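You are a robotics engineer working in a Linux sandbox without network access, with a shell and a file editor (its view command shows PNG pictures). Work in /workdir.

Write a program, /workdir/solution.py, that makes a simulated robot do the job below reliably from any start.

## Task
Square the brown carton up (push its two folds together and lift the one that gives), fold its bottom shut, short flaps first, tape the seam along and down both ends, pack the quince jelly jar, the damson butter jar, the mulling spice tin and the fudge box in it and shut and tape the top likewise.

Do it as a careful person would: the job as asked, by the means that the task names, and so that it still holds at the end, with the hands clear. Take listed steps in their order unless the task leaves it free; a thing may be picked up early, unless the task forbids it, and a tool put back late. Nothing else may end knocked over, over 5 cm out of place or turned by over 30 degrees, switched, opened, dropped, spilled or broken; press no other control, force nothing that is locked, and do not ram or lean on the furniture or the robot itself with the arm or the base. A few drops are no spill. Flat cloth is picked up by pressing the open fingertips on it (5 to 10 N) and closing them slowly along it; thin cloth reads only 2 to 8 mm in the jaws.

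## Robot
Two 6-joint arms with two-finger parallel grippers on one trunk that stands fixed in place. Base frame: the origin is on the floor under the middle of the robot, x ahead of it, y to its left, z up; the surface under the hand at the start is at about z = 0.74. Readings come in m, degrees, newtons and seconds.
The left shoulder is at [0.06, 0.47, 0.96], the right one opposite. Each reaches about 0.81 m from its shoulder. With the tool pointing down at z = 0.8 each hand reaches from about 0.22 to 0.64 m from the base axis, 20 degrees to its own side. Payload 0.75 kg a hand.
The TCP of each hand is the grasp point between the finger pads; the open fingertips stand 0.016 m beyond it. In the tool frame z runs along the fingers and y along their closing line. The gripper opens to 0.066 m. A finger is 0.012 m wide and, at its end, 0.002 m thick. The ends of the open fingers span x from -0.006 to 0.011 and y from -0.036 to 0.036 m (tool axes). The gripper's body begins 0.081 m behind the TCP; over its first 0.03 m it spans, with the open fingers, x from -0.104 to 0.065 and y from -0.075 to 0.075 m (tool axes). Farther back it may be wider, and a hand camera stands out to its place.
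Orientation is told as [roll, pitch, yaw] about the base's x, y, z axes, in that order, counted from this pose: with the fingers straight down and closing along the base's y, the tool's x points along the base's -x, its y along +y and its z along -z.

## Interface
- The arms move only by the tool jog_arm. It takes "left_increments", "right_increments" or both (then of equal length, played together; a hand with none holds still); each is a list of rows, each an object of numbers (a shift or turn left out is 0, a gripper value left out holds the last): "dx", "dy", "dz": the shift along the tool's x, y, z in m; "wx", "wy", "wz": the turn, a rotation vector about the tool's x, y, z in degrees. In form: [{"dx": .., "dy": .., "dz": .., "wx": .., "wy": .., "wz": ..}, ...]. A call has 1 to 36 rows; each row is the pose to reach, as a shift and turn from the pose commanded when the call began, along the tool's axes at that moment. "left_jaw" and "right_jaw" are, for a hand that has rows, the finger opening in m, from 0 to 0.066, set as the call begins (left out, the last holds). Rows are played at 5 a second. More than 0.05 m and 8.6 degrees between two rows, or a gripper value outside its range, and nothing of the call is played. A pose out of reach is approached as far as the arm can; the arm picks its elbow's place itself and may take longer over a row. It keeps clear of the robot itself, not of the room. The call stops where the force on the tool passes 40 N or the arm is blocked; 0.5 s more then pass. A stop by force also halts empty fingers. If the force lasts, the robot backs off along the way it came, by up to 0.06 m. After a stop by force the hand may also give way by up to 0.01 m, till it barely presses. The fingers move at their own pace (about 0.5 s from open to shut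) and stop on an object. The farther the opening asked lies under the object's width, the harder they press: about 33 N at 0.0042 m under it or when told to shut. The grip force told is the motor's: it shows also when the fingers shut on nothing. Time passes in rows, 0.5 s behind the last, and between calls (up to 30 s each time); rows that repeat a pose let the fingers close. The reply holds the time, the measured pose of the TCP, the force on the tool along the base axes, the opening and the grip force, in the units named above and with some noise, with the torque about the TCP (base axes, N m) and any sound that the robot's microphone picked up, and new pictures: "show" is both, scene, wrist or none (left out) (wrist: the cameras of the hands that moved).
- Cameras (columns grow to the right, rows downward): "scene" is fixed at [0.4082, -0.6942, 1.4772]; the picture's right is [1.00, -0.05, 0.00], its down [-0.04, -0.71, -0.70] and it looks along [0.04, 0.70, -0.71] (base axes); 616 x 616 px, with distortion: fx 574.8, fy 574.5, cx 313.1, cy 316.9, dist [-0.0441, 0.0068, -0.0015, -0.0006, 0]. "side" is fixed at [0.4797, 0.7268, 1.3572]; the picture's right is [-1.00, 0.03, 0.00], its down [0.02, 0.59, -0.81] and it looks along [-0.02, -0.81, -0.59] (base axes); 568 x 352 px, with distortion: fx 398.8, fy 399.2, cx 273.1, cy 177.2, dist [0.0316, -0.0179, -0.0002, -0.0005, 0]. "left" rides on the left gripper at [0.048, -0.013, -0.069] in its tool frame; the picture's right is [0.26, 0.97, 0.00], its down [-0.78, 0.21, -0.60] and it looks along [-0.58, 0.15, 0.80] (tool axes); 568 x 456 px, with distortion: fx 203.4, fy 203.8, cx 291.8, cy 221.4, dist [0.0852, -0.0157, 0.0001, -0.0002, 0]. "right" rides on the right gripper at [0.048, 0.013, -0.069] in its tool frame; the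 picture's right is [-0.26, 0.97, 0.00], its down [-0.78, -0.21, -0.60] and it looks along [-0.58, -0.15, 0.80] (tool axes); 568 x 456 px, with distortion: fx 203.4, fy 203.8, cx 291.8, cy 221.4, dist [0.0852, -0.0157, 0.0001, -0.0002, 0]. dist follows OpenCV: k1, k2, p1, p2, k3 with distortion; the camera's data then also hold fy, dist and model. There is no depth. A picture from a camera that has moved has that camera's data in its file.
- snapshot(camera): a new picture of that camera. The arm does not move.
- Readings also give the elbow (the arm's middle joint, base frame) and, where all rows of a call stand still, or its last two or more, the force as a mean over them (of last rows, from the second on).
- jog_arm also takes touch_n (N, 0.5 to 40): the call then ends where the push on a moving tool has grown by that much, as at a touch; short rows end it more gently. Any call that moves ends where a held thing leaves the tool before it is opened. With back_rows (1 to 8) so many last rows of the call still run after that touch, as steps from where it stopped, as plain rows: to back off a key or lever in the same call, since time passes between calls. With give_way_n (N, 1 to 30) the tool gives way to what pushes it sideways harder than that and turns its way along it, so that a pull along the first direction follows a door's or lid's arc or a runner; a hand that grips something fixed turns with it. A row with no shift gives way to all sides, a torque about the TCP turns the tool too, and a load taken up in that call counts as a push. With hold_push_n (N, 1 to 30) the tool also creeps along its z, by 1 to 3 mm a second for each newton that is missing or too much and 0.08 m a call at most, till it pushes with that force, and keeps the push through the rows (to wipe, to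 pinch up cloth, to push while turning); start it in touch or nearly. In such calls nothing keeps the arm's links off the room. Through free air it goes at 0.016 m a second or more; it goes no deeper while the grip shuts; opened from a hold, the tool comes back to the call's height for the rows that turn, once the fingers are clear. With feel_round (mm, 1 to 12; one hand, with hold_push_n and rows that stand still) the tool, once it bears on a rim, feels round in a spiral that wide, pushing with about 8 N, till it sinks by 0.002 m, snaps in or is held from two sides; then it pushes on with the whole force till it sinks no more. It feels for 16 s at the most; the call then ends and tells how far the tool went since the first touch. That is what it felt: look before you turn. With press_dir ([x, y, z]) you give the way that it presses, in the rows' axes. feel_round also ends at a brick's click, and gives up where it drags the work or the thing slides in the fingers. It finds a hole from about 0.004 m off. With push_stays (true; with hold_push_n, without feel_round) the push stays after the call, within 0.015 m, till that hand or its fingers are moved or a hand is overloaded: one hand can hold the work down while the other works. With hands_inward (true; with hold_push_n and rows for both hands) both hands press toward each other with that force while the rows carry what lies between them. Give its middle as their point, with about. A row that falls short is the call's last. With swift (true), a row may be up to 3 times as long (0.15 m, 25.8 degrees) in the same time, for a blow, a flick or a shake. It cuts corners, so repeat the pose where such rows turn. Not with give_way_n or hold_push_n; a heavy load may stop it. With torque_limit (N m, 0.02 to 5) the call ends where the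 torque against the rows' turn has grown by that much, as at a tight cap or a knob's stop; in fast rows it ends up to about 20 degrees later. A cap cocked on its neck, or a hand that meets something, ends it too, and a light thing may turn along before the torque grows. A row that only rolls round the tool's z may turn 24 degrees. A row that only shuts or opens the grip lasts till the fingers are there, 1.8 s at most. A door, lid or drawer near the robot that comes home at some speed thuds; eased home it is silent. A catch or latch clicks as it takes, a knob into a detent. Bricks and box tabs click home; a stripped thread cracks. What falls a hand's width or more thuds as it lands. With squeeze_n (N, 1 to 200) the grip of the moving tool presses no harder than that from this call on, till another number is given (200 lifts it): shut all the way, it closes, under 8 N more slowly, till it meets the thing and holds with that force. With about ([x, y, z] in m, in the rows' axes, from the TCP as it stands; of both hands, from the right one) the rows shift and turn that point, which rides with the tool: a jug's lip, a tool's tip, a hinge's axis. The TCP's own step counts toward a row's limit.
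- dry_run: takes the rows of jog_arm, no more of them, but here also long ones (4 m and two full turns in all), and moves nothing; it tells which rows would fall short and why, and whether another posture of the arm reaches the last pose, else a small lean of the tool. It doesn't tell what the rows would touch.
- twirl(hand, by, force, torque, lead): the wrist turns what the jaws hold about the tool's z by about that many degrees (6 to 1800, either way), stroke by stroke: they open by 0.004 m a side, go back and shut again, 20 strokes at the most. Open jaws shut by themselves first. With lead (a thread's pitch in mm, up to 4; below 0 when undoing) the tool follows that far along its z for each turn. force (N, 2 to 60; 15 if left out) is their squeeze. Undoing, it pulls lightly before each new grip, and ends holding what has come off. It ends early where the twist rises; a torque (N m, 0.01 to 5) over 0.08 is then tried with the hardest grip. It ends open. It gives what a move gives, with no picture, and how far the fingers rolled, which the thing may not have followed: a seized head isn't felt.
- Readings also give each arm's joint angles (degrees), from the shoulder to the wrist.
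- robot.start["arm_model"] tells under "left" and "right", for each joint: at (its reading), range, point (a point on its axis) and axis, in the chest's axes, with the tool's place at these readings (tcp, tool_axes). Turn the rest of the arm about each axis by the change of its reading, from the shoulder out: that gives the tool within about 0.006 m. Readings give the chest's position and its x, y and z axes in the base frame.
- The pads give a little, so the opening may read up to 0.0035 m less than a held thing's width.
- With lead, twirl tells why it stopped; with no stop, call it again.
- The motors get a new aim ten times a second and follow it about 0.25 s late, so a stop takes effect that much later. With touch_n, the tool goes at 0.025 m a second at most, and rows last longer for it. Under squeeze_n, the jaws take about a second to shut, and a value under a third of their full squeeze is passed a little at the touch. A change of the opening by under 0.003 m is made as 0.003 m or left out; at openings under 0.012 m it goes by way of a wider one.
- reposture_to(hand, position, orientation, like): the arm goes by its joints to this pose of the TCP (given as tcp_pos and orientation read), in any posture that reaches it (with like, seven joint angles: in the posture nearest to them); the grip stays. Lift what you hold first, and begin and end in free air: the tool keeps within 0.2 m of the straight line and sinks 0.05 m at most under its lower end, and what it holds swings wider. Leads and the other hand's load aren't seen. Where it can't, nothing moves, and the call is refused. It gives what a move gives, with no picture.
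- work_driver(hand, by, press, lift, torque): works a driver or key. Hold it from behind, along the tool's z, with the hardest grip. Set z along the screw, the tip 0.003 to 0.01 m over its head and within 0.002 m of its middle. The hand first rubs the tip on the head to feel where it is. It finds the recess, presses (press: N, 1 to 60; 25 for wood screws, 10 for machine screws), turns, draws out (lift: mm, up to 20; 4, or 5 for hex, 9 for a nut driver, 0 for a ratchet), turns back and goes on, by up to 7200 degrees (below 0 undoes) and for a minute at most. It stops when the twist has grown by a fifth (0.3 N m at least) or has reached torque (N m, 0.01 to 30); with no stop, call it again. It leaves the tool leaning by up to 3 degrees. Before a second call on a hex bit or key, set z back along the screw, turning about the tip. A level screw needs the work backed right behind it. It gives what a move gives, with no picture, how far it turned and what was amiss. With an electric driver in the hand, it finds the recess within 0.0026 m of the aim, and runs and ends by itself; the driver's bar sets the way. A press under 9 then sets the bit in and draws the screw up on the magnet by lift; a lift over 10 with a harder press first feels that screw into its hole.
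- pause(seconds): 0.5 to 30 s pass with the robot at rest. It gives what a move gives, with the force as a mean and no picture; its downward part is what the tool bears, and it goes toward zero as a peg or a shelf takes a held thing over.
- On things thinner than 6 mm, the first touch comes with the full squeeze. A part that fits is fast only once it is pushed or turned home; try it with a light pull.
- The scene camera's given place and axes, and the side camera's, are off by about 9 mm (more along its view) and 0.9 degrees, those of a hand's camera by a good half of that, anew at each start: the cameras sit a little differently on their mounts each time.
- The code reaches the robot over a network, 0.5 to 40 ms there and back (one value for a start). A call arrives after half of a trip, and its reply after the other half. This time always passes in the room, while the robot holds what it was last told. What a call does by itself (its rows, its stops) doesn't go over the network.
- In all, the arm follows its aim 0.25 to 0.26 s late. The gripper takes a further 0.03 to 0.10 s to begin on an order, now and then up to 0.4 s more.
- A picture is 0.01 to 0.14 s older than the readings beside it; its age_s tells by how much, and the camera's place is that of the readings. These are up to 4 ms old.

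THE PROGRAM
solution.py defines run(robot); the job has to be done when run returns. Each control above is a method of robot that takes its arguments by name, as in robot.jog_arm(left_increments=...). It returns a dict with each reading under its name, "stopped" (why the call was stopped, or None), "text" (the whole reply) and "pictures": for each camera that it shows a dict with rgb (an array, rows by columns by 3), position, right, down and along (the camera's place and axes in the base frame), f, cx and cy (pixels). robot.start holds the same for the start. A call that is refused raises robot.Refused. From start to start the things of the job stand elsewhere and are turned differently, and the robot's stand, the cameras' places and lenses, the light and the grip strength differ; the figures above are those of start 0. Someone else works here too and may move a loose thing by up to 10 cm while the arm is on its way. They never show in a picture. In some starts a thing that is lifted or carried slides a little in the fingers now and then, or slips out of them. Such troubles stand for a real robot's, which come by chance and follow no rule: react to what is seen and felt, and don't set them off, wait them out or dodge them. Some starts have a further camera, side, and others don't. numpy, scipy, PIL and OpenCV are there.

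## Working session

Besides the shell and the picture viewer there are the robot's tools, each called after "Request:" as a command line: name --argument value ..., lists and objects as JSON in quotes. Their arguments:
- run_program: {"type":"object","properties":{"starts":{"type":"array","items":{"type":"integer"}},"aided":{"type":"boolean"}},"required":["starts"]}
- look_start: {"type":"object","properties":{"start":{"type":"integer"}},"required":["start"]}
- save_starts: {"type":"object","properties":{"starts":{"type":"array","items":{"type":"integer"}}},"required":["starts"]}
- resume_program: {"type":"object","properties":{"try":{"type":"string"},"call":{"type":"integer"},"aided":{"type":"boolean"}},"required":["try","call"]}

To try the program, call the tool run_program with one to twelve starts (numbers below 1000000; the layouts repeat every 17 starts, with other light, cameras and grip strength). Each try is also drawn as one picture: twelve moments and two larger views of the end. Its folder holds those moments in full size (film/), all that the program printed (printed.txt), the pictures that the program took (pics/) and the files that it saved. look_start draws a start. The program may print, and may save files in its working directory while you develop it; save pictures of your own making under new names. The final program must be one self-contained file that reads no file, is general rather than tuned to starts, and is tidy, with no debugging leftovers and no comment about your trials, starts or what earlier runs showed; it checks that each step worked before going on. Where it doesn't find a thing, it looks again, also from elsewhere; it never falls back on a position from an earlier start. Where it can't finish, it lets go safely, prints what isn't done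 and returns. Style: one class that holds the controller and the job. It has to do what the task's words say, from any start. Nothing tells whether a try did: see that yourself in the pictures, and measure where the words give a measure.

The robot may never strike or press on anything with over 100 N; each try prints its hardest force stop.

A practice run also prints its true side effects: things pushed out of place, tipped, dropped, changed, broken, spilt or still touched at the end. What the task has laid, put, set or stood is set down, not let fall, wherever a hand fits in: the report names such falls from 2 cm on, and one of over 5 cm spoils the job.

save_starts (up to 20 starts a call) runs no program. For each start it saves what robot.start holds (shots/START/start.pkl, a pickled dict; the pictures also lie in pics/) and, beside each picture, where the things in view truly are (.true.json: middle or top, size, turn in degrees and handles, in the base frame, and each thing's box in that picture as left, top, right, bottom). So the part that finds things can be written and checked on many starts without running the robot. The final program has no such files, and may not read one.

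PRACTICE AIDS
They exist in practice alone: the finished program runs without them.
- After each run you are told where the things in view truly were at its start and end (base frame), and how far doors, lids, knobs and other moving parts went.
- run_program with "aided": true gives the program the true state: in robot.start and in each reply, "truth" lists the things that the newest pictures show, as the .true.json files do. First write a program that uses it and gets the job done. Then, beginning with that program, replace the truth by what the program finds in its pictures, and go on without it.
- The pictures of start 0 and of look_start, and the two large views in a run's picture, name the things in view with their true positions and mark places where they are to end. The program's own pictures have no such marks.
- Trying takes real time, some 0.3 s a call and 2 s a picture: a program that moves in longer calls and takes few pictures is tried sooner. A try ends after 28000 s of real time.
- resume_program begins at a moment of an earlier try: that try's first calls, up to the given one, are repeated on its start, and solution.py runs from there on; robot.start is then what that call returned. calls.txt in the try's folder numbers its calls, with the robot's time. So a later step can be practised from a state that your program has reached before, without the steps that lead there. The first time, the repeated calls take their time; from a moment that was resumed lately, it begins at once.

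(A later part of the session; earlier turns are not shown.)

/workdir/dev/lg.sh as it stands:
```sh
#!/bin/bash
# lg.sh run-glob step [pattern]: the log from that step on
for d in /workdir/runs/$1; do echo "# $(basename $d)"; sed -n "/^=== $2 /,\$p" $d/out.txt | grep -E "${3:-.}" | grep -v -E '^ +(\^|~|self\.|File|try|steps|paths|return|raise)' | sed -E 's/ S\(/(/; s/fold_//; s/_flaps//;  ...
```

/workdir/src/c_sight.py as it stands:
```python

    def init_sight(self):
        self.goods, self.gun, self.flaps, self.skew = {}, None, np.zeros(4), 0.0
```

```bash
/workdir/dev/lg.sh "042*" 2 "stand_up:4(4[4-9]|5)|short|long|hold_seam|Error|===" | head -100
```

```text
# 042_start11
=== 2 stand it bottom up call=59 W=231
[70] stand_up:445(366,-104,866) A-23 t90 sk24 F0 L-4 N0 R0 |r e=[0 2 6] F=[18 21 7] w=3
[71] stand_up:446(366,-104,866) A-23 t90 sk24 F0 L-4 N0 R0 |r e=[0 2 11] F=[16 19 10] w=3
[72] stand_up:446(366,-103,867) A-23 t90 sk23 F0 L-4 N0 R0 |r e=[1 3 16] F=[14 17 13] w=3
[73] stand_up:447(367,-103,866) A-23 t90 sk23 F0 L-1 N0 R0 |r e=[0 0 4] F=[18 20 6] w=3
[78] stand_up:451(371,-107,866) A-22 t90 sk20 F0 L-1 N0 R0 |l e=[-1 1 0] F=[-2 18 0] w=0
[79] stand_up:453(410,-126,866) A-22 t90 sk-13 F0 L-1 N0 R0 |l e=[-5 -1 0] F=[-6 20 0] w=0
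[80] stand_up:454(410,-126,866) A-22 t90 sk-13 F0 L-1 N1 R0 |l e=[0 0 -3] F=[3 -20 -3] w=0
[81] stand_up:455(410,-126,866) A-22 t90 sk-13 F0 L-1 N1 R0 |l e=[0 -1 -4] F=[0 -18 0] w=40
[82] stand_up:456(410,-124,866) A-18 t90 sk-1 F0 L-6 N1 R0 |r e=[-1 0 5] F=[-4 -7 -5] w=50
[83] stand_up:458(410,-124,866) A-18 t90 sk-1 F0 L-6 N1 R0 |r e=[0 1 -1] F=[14 13 6] w=50
=== 3 fold the bottom shut call=83 W=370
[88] short:480(410,-124,866) A-18 t90 sk-1 F0 L-6 N1 R0 |l e=[0 1 -1] F=[-2 17 -2] w=40 |r e=[-1 -1 1] F=[-21 -16 -13] w=66
[89] short:482(410,-124,866) A-18 t90 sk-1 F0 L-6 N1 R0 |l e=[0 0 0] F=[-4 18 0] w=40 |r e=[1 -1 2] F=[5 3 6] w=66
[90] short:484(409,-138,866) A-23 t90 sk-2 F99 L-6 N106 R-1 |l e=[2 -1 10] F=[2 -5 8] w=40 |r e=[3 -1 5] F=[4 3 9] w=66
[95] short:487(399,-151,866) A-22 t88 sk-2 F111 L-10 N113 R-15 |l e=[1 -2 7] F=[5 -20 0] w=40 |r e=[3 4 11] F=[13 12 9] w=66
[96] short:489(398,-156,865) A-24 t86 sk-3 F111 L-9 N101 R-7 |l e=[0 -1 -3] F=[2 -18 -2] w=40
[101] long:503(398,-158,865) A-24 t84 sk-3 F112 L-9 N102 R-5 |l e=[-1 0 1] F=[2 -2 5] w=30
[102] long:506(394,-183,866) A7 t90 sk-2 F108 L-5 N98 R-1 |l e=[1 -1 8] F=[2 -3 4] w=30
[103] long:508(392,-191,866) A10 t90 sk-2 F68 L-5 N60 R-1 |r e=[0 1 -2] F=[-1 0 -9] w=66
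[104] long:510(392,-191,866) A10 t90 sk-2 F68 L-5 N60 R-1 |l e=[0 -1 1] F=[-11 12 2] w=30 |r e=[1 0 0] F=[2 0 5] w=30
[109] long:514(409,-183,908) A20 t111 sk-4 F67 N60 R-2 |r e=[0 0 0] F=[0 -2 0] w=30 STOP stopped in row 18 (right hand): the force on the tool passed its limit at 40 N (the readin
=== FAILED Traceback (most recent call last):
RuntimeError: an arm was blocked
# 042_start16
=== 2 stand it bottom up call=60 W=224
[71] stand_up:445(383,-113,871) A-23 t90 sk12 F0 L1 N0 R0 |r e=[-1 0 -1] F=[17 21 1] w=3
[72] stand_up:446(384,-112,868) A-23 t89 sk12 F0 L1 N0 R0 |r e=[-1 1 3] F=[-1 -1 -4] w=3
[73] stand_up:446(384,-112,866) A-23 t90 sk12 F0 L1 N0 R0 |r e=[-1 2 4] F=[12 14 3] w=3
[74] stand_up:446(384,-111,867) A-23 t90 sk12 F0 L1 N0 R0 |r e=[0 3 9] F=[4 6 4] w=3
[75] stand_up:447(385,-110,866) A-22 t90 sk13 F0 L1 N0 R0 |r e=[1 2 4] F=[18 19 4] w=3
[80] stand_up:451(385,-110,866) A-22 t90 sk13 F0 L1 N0 R0 |l e=[-2 1 3] F=[-2 16 0] w=0
[81] stand_up:453(416,-122,866) A-22 t90 sk-12 F0 L1 N0 R0 |l e=[-3 -1 1] F=[-6 18 0] w=0
[82] stand_up:454(416,-122,866) A-22 t90 sk-12 F0 L1 N0 R0 |l e=[-1 1 -4] F=[3 -19 -4] w=0
[83] stand_up:455(415,-122,866) A-22 t90 sk-11 F0 L1 N0 R0 |l e=[-1 1 -4] F=[2 -17 -1] w=40
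[84] stand_up:456(414,-122,866) A-19 t90 sk-2 F0 L1 N0 R0 |r e=[0 2 4] F=[14 17 3] w=50
[85] stand_up:458(414,-122,866) A-19 t90 sk-2 F0 L1 N0 R0 |r e=[0 0 -4] F=[8 7 1] w=50
=== 3 fold the bottom shut call=85 W=373
[90] short:480(414,-122,866) A-19 t90 sk-2 F0 L1 N0 R0 |l e=[-1 1 0] F=[-3 15 -2] w=40 |r e=[0 -1 1] F=[-20 -15 -11] w=65
[91] short:482(414,-122,866) A-19 t90 sk-2 F0 L1 N0 R0 |l e=[-1 -1 0] F=[-4 16 0] w=40 |r e=[1 0 3] F=[4 2 6] w=65
[92] short:484(402,-132,866) A-26 t90 sk-2 F100 L1 N104 R0 |l e=[2 -2 8] F=[1 -3 7] w=40 |r e=[4 -3 6] F=[3 2 8] w=66
[97] short:487(379,-145,866) A-25 t90 sk-2 F115 L-4 N110 R-14 |l e=[-2 -3 3] F=[5 -20 -1] w=40 |r e=[3 3 9] F=[12 12 7] w=65
[98] short:489(379,-152,866) A-26 t87 sk-1 F118 L-2 N91 R-5 |l e=[1 0 -3] F=[2 -16 -3] w=40
[103] long:503(378,-152,866) A-26 t87 sk-1 F118 L-2 N91 R-5 |l e=[-1 0 1] F=[1 -2 5] w=30
[104] long:506(362,-178,866) A-4 t90 sk3 F119 L2 N73 R-2 |l e=[1 0 8] F=[2 1 9] w=30
[105] long:508(362,-185,866) A-6 t90 sk2 F84 L1 N59 R-2 |r e=[-1 1 -3] F=[0 1 -7] w=65
[106] long:510(362,-185,866) A-6 t90 sk2 F84 L1 N59 R-2 |l e=[0 1 1] F=[-10 11 4] w=30 |r e=[-3 0 1] F=[2 0 5] w=30
[111] long:514(389,-167,915) A6 t114 sk-3 F70 N59 R-1 |r e=[0 0 0] F=[2 -2 -2] w=30 STOP stopped in row 16 (right hand): the force on the tool passed its limit at 40 N (the readin
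=== FAILED Traceback (most recent call last):
RuntimeError: an arm was blocked
# 042_start2
=== 2 stand it bottom up call=62 W=250
[73] stand_up:445(386,-115,870) A-22 t90 sk10 F0 L1 N0 R0 |r e=[-1 0 -2] F=[12 14 -2] w=3
[74] stand_up:446(387,-115,867) A-22 t90 sk10 F0 L1 N0 R0 |r e=[-2 1 0] F=[19 22 3] w=3
[75] stand_up:446(387,-115,867) A-22 t90 sk10 F0 L1 N0 R0 |r e=[-1 1 5] F=[16 21 6] w=3
[76] stand_up:447(387,-114,867) A-22 t90 sk10 F0 L1 N0 R0 |r e=[0 0 4] F=[15 18 5] w=3
[81] stand_up:451(387,-114,867) A-22 t90 sk10 F0 L1 N0 R0 |l e=[0 0 1] F=[-2 18 1] w=0
[82] stand_up:453(416,-125,867) A-22 t90 sk-13 F0 L1 N0 R0 |l e=[-3 0 0] F=[-5 18 0] w=0
[83] stand_up:454(397,-120,867) A-22 t90 sk1 F0 L1 N0 R0 |l e=[0 0 -4] F=[4 -20 -4] w=0
[84] stand_up:455(397,-120,867) A-22 t90 sk2 F0 L1 N0 R0 |l e=[2 2 -5] F=[1 -10 -4] w=40
[85] stand_up:456(397,-120,866) A-22 t90 sk2 F0 L1 N0 R0 |r e=[0 0 2] F=[4 4 -2] w=50
[86] stand_up:458(397,-120,866) A-22 t90 sk2 F0 L1 N0 R0 |r e=[0 0 -4] F=[10 9 2] w=50
=== 3 fold the bottom shut call=86 W=389
[91] short:480(397,-120,866) A-22 t90 sk2 F0 L1 N0 R0 |l e=[-3 1 -3] F=[1 -19 1] w=40 |r e=[-1 0 1] F=[-19 -13 -9] w=66
[92] short:482(397,-120,866) A-22 t90 sk2 F0 L1 N0 R0 |l e=[1 2 1] F=[-3 15 -1] w=40 |r e=[1 0 2] F=[3 1 6] w=66
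[93] short:484(390,-130,866) A-27 t90 sk-3 F100 L0 N102 R-1 |l e=[2 -2 10] F=[0 -4 7] w=40 |r e=[5 -1 6] F=[3 2 10] w=66
[98] short:487(377,-145,866) A-26 t89 sk-2 F112 L-4 N106 R-15 |l e=[1 -4 7] F=[5 -21 0] w=39 |r e=[5 3 10] F=[12 12 6] w=66
[99] short:489(375,-149,866) A-27 t85 sk-3 F115 L-1 N100 R-5 |l e=[2 -2 -4] F=[3 -17 -2] w=40
[104] long:503(375,-150,866) A-27 t85 sk-3 F115 L-1 N100 R-5 |l e=[1 -1 -1] F=[0 -2 5] w=30
[105] long:506(374,-177,866) A6 t90 sk-2 F109 L2 N97 R-1 |l e=[2 -1 3] F=[2 -3 4] w=30
[106] long:508(370,-186,866) A9 t90 sk-2 F69 L1 N57 R-1 |r e=[1 0 -4] F=[0 1 -7] w=66
[107] long:510(370,-186,866) A9 t90 sk-2 F69 L1 N57 R-1 |l e=[2 -1 1] F=[-10 12 2] w=30 |r e=[0 -1 2] F=[1 2 6] w=30
[112] long:514(383,-172,866) A22 t90 sk0 F69 L1 N57 R6 |r e=[0 0 0] F=[2 0 -1] w=29 STOP stopped in row 15 (right hand): the force on the tool passed its limit at 40 N (the readin
=== FAILED Traceback (most recent call last):
RuntimeError: an arm was blocked
```

```bash
cd /workdir/src; wc -l *.py build.sh; cat build.sh; cat a_math.py
```

```text
  131 a_math.py
  146 b_motion.py
    3 c_sight.py
  493 d_job.py
  111 fake2.py
   14 t1.py
   11 t2.py
  196 w_dev.py
   36 x_pop.py
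   19 x_sh.py
    4 build.sh
 1164 total
#!/bin/bash
cd /workdir/src; cat a_math.py b_motion.py c_sight.py d_job.py ${W:-w_dev.py} > /workdir/solution.py
[ -n "$LAST" ] && sed -i "s/^LAST = .*/LAST = $LAST/" /workdir/solution.py
python3 -m py_compile /workdir/solution.py
"""Erects a flat carton, tapes its bottom, packs four goods in it and tapes its top.

A pose is a pair (point between the fingertips, tool axes). The standing carton's own
coordinates are a along the seam, b to the left of it and h up from the rim.
"""
import cv2
import numpy as np
from scipy.spatial.transform import Rotation

HANDS = ('left', 'right')
TABLE = 0.74

# Arms
SHOULDER = {'left': np.array([0.06, 0.47, 0.96]), 'right': np.array([0.06, -0.47, 0.96])}
JOINT_SIGN = {'left': np.array([-1, 1, 1, -1, 1, -1]), 'right': np.ones(6)}
JOINT_RANGE = np.array([[-175, 175], [-104, 70], [2, 178], [-175, 175], [-105, 126], [-175, 175]])
UPPER_ARM, ELBOW_OFFSET, FOREARM, WRIST_TO_TIP, TCP_TO_TIP = 0.3, 0.05955, 0.3, 0.2157, 0.016
TOOL_DOWN = np.diag([-1.0, 1.0, -1.0])
OPEN = 0.066

# Carton, between the middles of its walls
HALF_LONG, HALF_WIDE, WALL, FLAP = 0.1118, 0.0767, 0.101, 0.076
RIM_UPSIDE_DOWN, RIM_UPRIGHT, FLOOR = TABLE + 0.176, TABLE + 0.105, TABLE + 0.008
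FAR, LEFT, NEAR, RIGHT = range(4)

# Goods: width in the jaws and height
GOODS = {'fudge box': (0.052, 0.036), 'spice tin': (0.052, 0.05),
         'quince jar': (0.054, 0.072), 'damson jar': (0.054, 0.072)}
BOARD = TABLE + 0.008

# Tape gun: u runs from the handle to the head, v across it, w up as it lies
GUN_MIDDLE_HEIGHT = TABLE + 0.029
GUN_GRIP = np.array([-0.05, -0.0165, -0.006])
GUN_ROLLER = np.array([0.1415, -0.05, 0.0])
GUN_DROOP = 48


def vec(*values):
    return np.array(values, float)


def cos(angle):
    return np.cos(np.radians(angle))


def sin(angle):
    return np.sin(np.radians(angle))


def rot_x(angle):
    return np.array([[1, 0, 0], [0, cos(angle), -sin(angle)], [0, sin(angle), cos(angle)]])


def rot_y(angle):
    return np.array([[cos(angle), 0, sin(angle)], [0, 1, 0], [-sin(angle), 0, cos(angle)]])


def rot_z(angle):
    return np.array([[cos(angle), -sin(angle), 0], [sin(angle), cos(angle), 0], [0, 0, 1]])


def from_rotvec(turn):
    return Rotation.from_rotvec(turn, degrees=True).as_matrix()


def to_rotvec(axes):
    return Rotation.from_matrix(axes).as_rotvec(degrees=True)


def aim(azimuth, tilt, spin=0):
    """Tool axes with the fingers tilted from straight down toward an azimuth, spun about themselves."""
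    return rot_z(azimuth) @ rot_y(180 - tilt) @ rot_z(spin)


def lean(azimuth, tilt, axes):
    """The tool axes with the fingertips swung toward an azimuth."""
    return rot_z(azimuth) @ rot_y(-tilt) @ rot_z(-azimuth) @ axes


def raised(pose, height):
    return pose[0] + vec(0, 0, height), pose[1]


def sweep(first, last, step=10):
    return np.linspace(first, last, int(np.ceil(abs(last - first) / step)) + 1)


def arm_chain(hand, joints):
    """The elbow, the wrist, the fingertip pose and the six joint axes."""
    q = joints * JOINT_SIGN[hand]
    waist = rot_z(q[0])
    elbow = SHOULDER[hand] + waist @ rot_y(q[1]) @ vec(ELBOW_OFFSET, 0, UPPER_ARM)
    forearm = waist @ rot_y(q[1] + q[2])
    wrist = elbow + FOREARM * forearm[:, 2]
    rolled = forearm @ rot_z(q[3])
    tool = rolled @ rot_y(q[4]) @ rot_z(q[5])
    axes = np.array([vec(0, 0, 1), waist[:, 1], waist[:, 1], forearm[:, 2], rolled[:, 1], tool[:, 2]])
    return elbow, wrist, (wrist + WRIST_TO_TIP * tool[:, 2], tool), axes * JOINT_SIGN[hand][:, None]


def forward(hand, joints):
    return arm_chain(hand, joints)[2]


def inverse(hand, pose, near=None):
    """Joint angles for a pose, nearest to `near` or else with the wrist bent down; None out of reach."""
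    wrist = pose[0] - WRIST_TO_TIP * pose[1][:, 2] - SHOULDER[hand]
    out, reach = np.hypot(wrist[0], wrist[1]), np.linalg.norm(wrist)
    upper, offset = np.hypot(ELBOW_OFFSET, UPPER_ARM), np.arctan2(ELBOW_OFFSET, UPPER_ARM)
    if not 0.05 < reach < upper + FOREARM:
        return None
    lift = np.arccos((upper ** 2 + reach ** 2 - FOREARM ** 2) / (2 * upper * reach))
    bend = np.arccos((upper ** 2 + FOREARM ** 2 - reach ** 2) / (2 * upper * FOREARM))
    arm = np.degrees([np.arctan2(wrist[1], wrist[0]), np.arctan2(out, wrist[2]) - lift - offset,
                      np.pi - bend + offset])
    m = (rot_z(arm[0]) @ rot_y(arm[1] + arm[2])).T @ pose[1]
    options = [np.r_[arm, np.degrees([np.arctan2(s * m[1, 2], s * m[0, 2]), s * np.arccos(np.clip(m[2, 2], -1, 1)),
                                      np.arctan2(s * m[2, 1], -s * m[2, 0])])] * JOINT_SIGN[hand] for s in (1, -1)]
    joints = options[0] if near is None else min(options, key=lambda q: np.abs(q - near).sum())
    return joints if np.all((joints > JOINT_RANGE[:, 0]) & (joints < JOINT_RANGE[:, 1])) else None


def friction_lag(hand, joints, sense):
    """How far each joint trails its command after turning in the given sense (-1 to 1)."""
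    elbow, wrist, (_, tool), _ = arm_chain(hand, joints)
    elbow, wrist = elbow - SHOULDER[hand], wrist - SHOULDER[hand]
    outward = vec(wrist[0], wrist[1], 0) / np.hypot(wrist[0], wrist[1])
    load = 9.81 * (0.775 * elbow + 1.275 * wrist + 0.063 * tool[:, 2]) @ outward
    rising = vec(-0.12, -0.55 + 0.12 * load, 0, -0.2, -0.22, -0.2)
    falling = vec(0.12, 0.4 + 0.25 * load, 0.8, 0.2, 0.22, 0.2)
    return (rising + falling) / 2 + (rising - falling) / 2 * sense
```

```bash
cd /workdir/src; cat b_motion.py c_sight.py w_dev.py
```

```text
class CartonPacker:
    """The controller of both arms, the eyes and the job."""

    def __init__(self, robot):
        self.robot = robot
        self.reading = robot.start
        self.joints = {hand: self.read_joints(hand) for hand in HANDS}
        self.goal = {hand: self.pose(hand) for hand in HANDS}
        self.sent = dict(self.goal)
        self.sense = {hand: np.zeros(6) for hand in HANDS}
        self.sounds = []
        self.init_sight()

    # ---------------------------------------------------------------- moving

    def call(self, control, **arguments):
        reply = getattr(self.robot, control)(**arguments)
        self.reading = {**self.reading, 'stopped': None, **reply}
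        for line in reply.get('text', '').splitlines():
            if line.startswith('heard:'):
                self.sounds += [sound.strip() for sound in line[6:].split(',')]
        return reply

    def read_pose(self, hand):
        axes = Rotation.from_euler('xyz', self.reading[hand + '_orientation'], degrees=True).as_matrix() @ TOOL_DOWN
        return np.array(self.reading[hand + '_tcp_pos']) + TCP_TO_TIP * axes[:, 2], axes

    def read_joints(self, hand):
        return np.delete(np.array(self.reading[hand + '_joint angles'], float), 2)

    def pose(self, hand):
        return self.read_pose(hand)

    def lag(self, hand):
        """How far the fingertips are held off their goal."""
        return self.pose(hand)[0] - self.goal[hand][0]

    def width(self, hand):
        return self.reading[hand + '_grip_width']

    def reach(self, hand, pose, near):
        joints = inverse(hand, pose, near)
        if joints is None:
            raise RuntimeError(f'a place is out of the {hand} arm\'s reach')
        return joints

    def straight_path(self, hand, poses, step):
        path, (point, axes) = [], self.goal[hand]
        for end_point, end_axes in poses:
            turn = to_rotvec(axes.T @ end_axes)
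            count = max(1, int(np.ceil(max(np.linalg.norm(end_point - point) / step, np.linalg.norm(turn) / 6.2))))
            path += [(point + (end_point - point) * part, axes @ from_rotvec(turn * part))
                     for part in np.arange(1, count + 1) / count]
            point, axes = end_point, end_axes
        return path

    def swinging_path(self, hand, poses, step):
        """Straight lines for the fingertips on which the tool turns evenly by the joints, for long ways."""
        path, point, joints, parts = [], self.goal[hand][0], self.joints[hand], np.linspace(0, 1, 31)
        for pose in poses:
            change, shift = self.reach(hand, pose, None) - joints, pose[0] - point
            samples = [forward(hand, joints + change * part)[1] for part in parts]
            rows = np.cumsum([0] + [max(np.linalg.norm(shift) / 30 / step, np.abs(change).max() / 30 / 12,
                                        np.linalg.norm(to_rotvec(a.T @ b)) / 6.5) for a, b in zip(samples, samples[1:])])
            count = max(1, int(np.ceil(rows[-1])))
            path += [(point + shift * part, forward(hand, joints + change * part)[1])
                     for part in np.interp(np.arange(1, count + 1) / count * rows[-1], rows, parts)]
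            point, joints = pose[0], joints + change
        return path

    def commands(self, hand, path):
        """For each pose of a path: the pose to send, the joint angles and their sense of turning."""
        joints, sense, result = self.joints[hand], self.sense[hand], []
        for pose in path:
            following = self.reach(hand, pose, joints)
            sense = np.clip(sense + (following - joints) / 0.25, -1, 1)
            joints = following
            result.append((forward(hand, joints - friction_lag(hand, joints, sense)), joints, sense))
        return result

    def row(self, hand, pose):
        point, axes = self.sent[hand]
        shift = axes.T @ (pose[0] - point - TCP_TO_TIP * (pose[1][:, 2] - axes[:, 2]))
        return dict(zip(('dx', 'dy', 'dz', 'wx', 'wy', 'wz'), map(float, [*shift, *to_rotvec(axes.T @ pose[1])])))

    def plan(self, targets, step, hold, swing):
        """Paths of equal length for the hands and their commands, in rows that are short enough."""
        draw = self.swinging_path if swing else self.straight_path
        paths = {hand: draw(hand, poses if isinstance(poses, list) else [poses], step) for hand, poses in targets.items()}
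        count = max(map(len, paths.values())) + hold
        paths = {hand: path + path[-1:] * (count - len(path)) for hand, path in paths.items()}
        planned = {hand: self.commands(hand, path) for hand, path in paths.items()}
        longest = max(np.linalg.norm(np.diff([self.sent[hand][0]] + [command[0][0] for command in commands], axis=0), axis=1).max()
                      for hand, commands in planned.items())
        return self.plan(targets, 0.75 * step, hold, swing) if longest > 0.046 and step > 0.008 else (paths, planned, count)

    def move(self, step=0.028, hold=0, swing=False, left=None, right=None, **orders):
        """Takes the hands through a pose or a list of poses."""
        targets = {hand: poses for hand, poses in zip(HANDS, (left, right)) if poses is not None}
        paths, planned, count = self.plan(targets, step, hold, swing)
        done = 0
        while done < count:
            rows = {hand + '_increments': [self.row(hand, command[0]) for command in commands[done:done + 36]]
                    for hand, commands in planned.items()}
            stop = self.call('jog_arm', **rows, **orders).get('stopped')
            if stop:
                for hand in HANDS if 'force' in stop else paths:
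                    self.sent[hand], self.goal[hand] = self.read_pose(hand), self.pose(hand)
                    self.joints[hand] = self.read_joints(hand)
                if 'held thing left' not in stop:
                    raise RuntimeError('an arm was blocked')
                done = min(done + int(stop.split('row ')[1].split()[0]), count - 1)
                return self.move(step, **{hand: path[done:] for hand, path in paths.items()})
            done = min(done + 36, count)
            for hand, path in paths.items():
                self.sent[hand], self.joints[hand], self.sense[hand] = planned[hand][done - 1]
                self.goal[hand] = path[done - 1]

    def repose(self, hand, pose):
        """Goes to a pose from any posture, which also tells exactly what the arm is commanded."""
        self.joints[hand] = self.reach(hand, pose, None)
        point, axes = self.sent[hand] = self.commands(hand, [pose])[0][0]
        self.goal[hand] = pose
        self.call('reposture_to', hand=hand, position=(point - TCP_TO_TIP * axes[:, 2]).tolist(),
                  orientation=Rotation.from_matrix(axes @ TOOL_DOWN).as_euler('xyz', degrees=True).tolist(),
                  like=np.insert(self.joints[hand], 2, 0).tolist())

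    def grip(self, hand, opening, hold=2, **options):
        self.move(hold=hold, **{hand: self.goal[hand], hand + '_jaw': opening}, **options)

    def feel(self, steps, tries):
        """Steps each hand by its given shift until it no longer follows."""
        ways = {hand: shift / np.linalg.norm(shift) for hand, shift in steps.items()}
        history = {hand: [] for hand in steps}
        for _ in range(tries):
            for hand, way in list(ways.items()):
                history[hand].append((-self.lag(hand) @ way, -way @ self.reading[hand + '_wrist_force']))
                lag, force = history[hand][-1] - np.min(history[hand][-4:], axis=0)
                if lag > 0.006 or (lag > 0.0025 and force > 9 and history[hand][-1][1] > 14):
                    del ways[hand]
            if not ways:
                return True
            self.move(**{hand: (self.goal[hand][0] + steps[hand], self.goal[hand][1]) for hand in ways})
        return False

    def init_sight(self):
        self.goods, self.gun, self.flaps, self.skew = {}, None, np.zeros(4), 0.0


# ======================================================================== development wrapper
import glob, os, pickle, time, traceback


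def rpy_of(axes):
    return Rotation.from_matrix(axes @ TOOL_DOWN).as_euler('xyz', degrees=True)


def true_standing(T):
    c = T['brown carton']; A = (c['yaw'] + 90) % 180 - 90; P = {'front': np.array(c['centre'][:2])}
    for k in ('left', 'right', 'back'):
        for n, f in ((k + ' wall', 'centre'), (k + ' bottom flap', 'pivot'), (k + ' top flap', 'pivot')):
            if n in T: P[k] = np.array(T[n][f][:2]); break
    if 'back' in P: m = (P['front'] + P['back']) / 2
    elif 'left' in P and 'right' in P: m = (P['left'] + P['right']) / 2
    else: m = np.array(T['inside']['top'][:2])
    d = rot_z(-A)[:2, :2] @ (P['front'] - m); skew = np.degrees(np.arctan(d[0] / d[1]))
    flaps = {}
    for n, t in T.items():
        if 'flap' in n and t['pivot'][2] > c['centre'][2]:
            d = rot_z(-A)[:2, :2] @ (np.array(t['pivot'][:2]) - m)
            flaps[(FAR if d[0] > 0 else NEAR) if n.split()[0] in ('left', 'right') else (LEFT if d[1] > 0 else RIGHT)] = t['now']
    return m, A, skew, flaps


def true_opening(T):
    return T['left wall']['now'] if 'left wall' in T else T['right wall']['now'] if 'right wall' in T else 180 - T['back wall']['now'] if 'back wall' in T else np.nan


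def true_roller(T, centre, turn, rim):
    t = T.get('red tape gun')
    if not t or 'handles' not in t: return None
    M = rot_z(turn); d = M.T @ (vec(*t['handles'][0]) - vec(*t['centre'])); c = M.T @ (vec(*t['centre']) - vec(*centre, rim))
    lam = np.degrees(np.arctan2(-d[0], d[2]) - np.arctan2(.0165, .093)); side = t['tilt'] - 90
    z = -.1415 * cos(lam) - .05 * sin(lam)
    return c + vec(.1415 * sin(lam) - .05 * cos(lam), -z * sin(side), z * cos(side)), lam, side


TRUE_NAME = {'fudge box': 'fudge box', 'spice tin': 'mulling spice tin', 'quince jar': 'quince jelly jar', 'damson jar': 'damson butter jar'}


class Logged(CartonPacker):
    KEEP = ('robot', 'out', 'log', 'reading', 'began', 'looks', 'T')

    def __init__(self, robot):
        self.n = 0; self.out = open('out.txt', 'w'); self.log = []; self.looks = []; self.began = time.time(); self.T = {}; self.first = 0
        self.note_truth(robot.start)
        super().__init__(robot)
        if robot.start['time'] > 0:
            key = self.key(robot.start)
            for f in sorted(glob.glob('/workdir/runs/*/states.pkl'))[::-1]:
                S = pickle.load(open(f, 'rb'))
                near = [k for k in S if k[0] == key[0] and np.abs(np.subtract(k, key)).max() < 0.0006]
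                if near:
                    self.__dict__.update(S[near[0]]); self.say('resumed', f, self.first); break
            else:
                raise SystemExit('no state for ' + str(key))

    @staticmethod
    def key(r): return (round(r['time'], 1), *r['left_tcp_pos'], *r['right_tcp_pos'])

    def say(self, *a): print(*a, file=self.out, flush=True)

    def note_truth(self, reply):
        if 'truth' in reply: self.T = {t['name'].replace('brown carton ', ''): t for t in reply['truth']}

    def truth_text(self):
        T, o = self.T, ''
        if 'brown carton' in T:
            c = T['brown carton']
            if 60 < c['tilt'] < 120:
                try:
                    m, A, sk, fl = true_standing(T)
                    o += f"S({m[0]*1000:.0f},{m[1]*1000:.0f},{c['centre'][2]*1000:.0f}) A{A:.0f} t{c['tilt']} sk{sk:.0f} " + ' '.join('FLNR'[k] + f'{v:.0f}' for k, v in sorted(fl.items()))
                except Exception: o += 'S?'
            else: o += f"C({c['centre'][0]*1000:.0f},{c['centre'][1]*1000:.0f},{c['centre'][2]*1000:.0f}) y{c['yaw']:.0f} t{c['tilt']} th{true_opening(T):.0f}"
        return o

    def call(self, control, **arguments):
        reply = super().call(control, **arguments); self.n += 1; self.note_truth(reply)
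        self.log.append(dict(n=self.n, control=control, L={k: v for k, v in reply.items() if k != 'pictures'}))
        if control == 'jog_arm': self.pending = [h for h in HANDS if h + '_increments' in arguments]
        return reply

    def move(self, *a, **k):
        import sys
        f = sys._getframe(1)
        while f.f_code.co_name in ('move', 'grip', 'feel'): f = f.f_back
        n = len(self.sounds)
        try: super().move(*a, **k)
        finally:
            L = self.reading; s = f"[{self.n}] {f.f_code.co_name}:{f.f_lineno} t={L['time']} {self.truth_text()}"
            for h in HANDS:
                if k.get(h) is not None: s += f" |{h[0]} e={np.round(self.lag(h)*1000).astype(int)} F={np.round(L[h+'_wrist_force']).astype(int)} w={L[h+'_grip_width']*1000:.0f}"
            if self.sounds[n:]: s += ' HEARD ' + ','.join(self.sounds[n:])
            if L.get('stopped'): s += ' STOP ' + L['stopped'][:90]
            self.say(s + self.extra())
            self.log[-1]['goal'] = dict(self.goal); self.log[-1]['at'] = (f.f_code.co_name, f.f_lineno)

    def extra(self):
        s = ''
        if getattr(self, 'gun_error', None) is not None and self.T.get('red tape gun', {}).get('tilt', 0) > 65:
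            r = true_roller(self.T, self.centre, self.turn, self.rim)
            if r: s += f" roller{np.round(r[0]*1000).astype(int)} l{r[1]:.0f} s{r[2]}"
        elif self.T.get('red tape gun', {}).get('tilt', 0) > 1: t = self.T['red tape gun']; s += f" G{t['centre']} y{t['yaw']} t{t['tilt']}"
        for k, n in TRUE_NAME.items():
            t = self.T.get(n)
            if t and (t['foot_top_z'][0] > .7495 or t['tilt'] > 1): s += f" {k[:3]}{np.round(np.array(t['centre'])*1000).astype(int)}t{t['tilt']}"
        return s

    def work(self):
        S = {}; steps = self.steps()
        try:
            for i in range(self.first, min(len(steps), LAST + 1)):
                self.first = i
                if self.n:
                    S[self.key(self.reading)] = pickle.loads(pickle.dumps({k: v for k, v in self.__dict__.items() if k not in self.KEEP}))
                    pickle.dump(S, open('states.pkl', 'wb'))
                self.say(f'=== {i} {steps[i][0]} call={self.n} t={self.reading["time"]} W={time.time()-self.began:.0f}')
                steps[i][1]()
            self.say('=== END', self.reading['time'])
        except Exception:
            self.say('=== FAILED', traceback.format_exc()[-900:])
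            if 'Fake' in str(self.robot): raise
            for c in self.robot.start['pictures']: self.call('snapshot', camera=c)
        finally:
            pickle.dump(self.log, open('log.pkl', 'wb')); pickle.dump(self.looks, open('looks.pkl', 'wb'))


class Aided(Logged):
    """Perception by the true state; takes the pictures for later work on the eyes."""

    def shoot(self, tag, *cams):
        import sys
        f = sys._getframe(2); T = {}; pics = {}
        for c in cams:
            if c == 'side' and not self.has_side: continue
            r = self.call('snapshot', camera=c); T.update(self.T)
            p = r['pictures'][c]; pics[c] = {k: v for k, v in p.items() if k != 'rgb'}
            if 'rgb' in p: pics[c]['sum'] = int(p['rgb'].sum())
        self.T = T
        self.looks.append(dict(tag=tag, at=(f.f_code.co_name, f.f_lineno), step=self.first, n=self.n, T=T, pics=pics, L={k: v for k, v in self.reading.items() if k not in ('pictures', 'truth')},
                               goal=dict(self.goal), sense=dict(self.sense), belief={k: pickle.loads(pickle.dumps(getattr(self, k, None))) for k in ('centre', 'turn', 'rim', 'opening', 'flaps', 'skew', 'goods', 'gun')}))
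        return T

    def init_sight(self):
        super().init_sight(); self.has_side = 'side' in self.robot.start['pictures']; self.packed = set()

    def find_flat_carton(self): self.see_lying_carton()

    def see_lying_carton(self, close=False):
        T = self.shoot('lying', 'left', 'right', 'side', 'scene'); c = T['brown carton']
        self.centre, self.turn, self.opening = np.array(c['centre'][:2]), c['yaw'] + 90, true_opening(T)

    def see_standing_carton(self, close=False):
        T = self.shoot('standing', 'left', 'right', 'side', 'scene')
        self.centre, self.turn, self.skew, flaps = true_standing(T)
        for k, v in flaps.items(): self.flaps[k] = v
        self.say('   see', self.truth_text(), self.inside_text())

    def inside_text(self):
        s = ''
        for k, n in TRUE_NAME.items():
            t = self.T.get(n)
            if t:
                d = rot_z(-self.turn) @ (vec(*t['centre']) - vec(*self.centre, FLOOR))
                if abs(d[0]) < .12 and abs(d[1]) < .08: s += f" {k[:3]}{np.round(d*1000).astype(int)}t{t['tilt']}"
        return s

    def find_goods(self):
        T = self.shoot('goods', 'left', 'scene')
        for k, n in TRUE_NAME.items():
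            if n in T and (k in self.goods or self.first == 0): self.goods[k] = (np.array(T[n]['centre'][:2]), T[n]['yaw'])

    def find_gun(self):
        T = self.shoot('gun', 'right', 'scene')
        if 'red tape gun' in T: t = T['red tape gun']; self.gun = (np.array(t['centre']), t['yaw']); self.say('   gun', t['centre'], t['yaw'], t['tilt'])

    def see_roller(self, a, h, pressed=False):
        T = self.shoot('roller', 'left', 'right', 'side', 'scene'); r = true_roller(T, self.centre, self.turn, self.rim)
        if r is None or 'Fake' in str(self.robot): return
        off, dl, ds = self.gun_error
        if pressed: self.gun_error = off + vec(0, r[0][1], 0), dl, ds + r[2]
        else: self.gun_error = off + r[0] - vec(a, 0, h), dl + r[1], ds + r[2]
        self.say('   gun_error', np.round(self.gun_error[0] * 1000), np.round(self.gun_error[1:]))

    def see_tape(self): self.shoot('tape', 'left', 'right', 'side', 'scene')


LAST = 99


def run(robot):
    Aided(robot).work()
```

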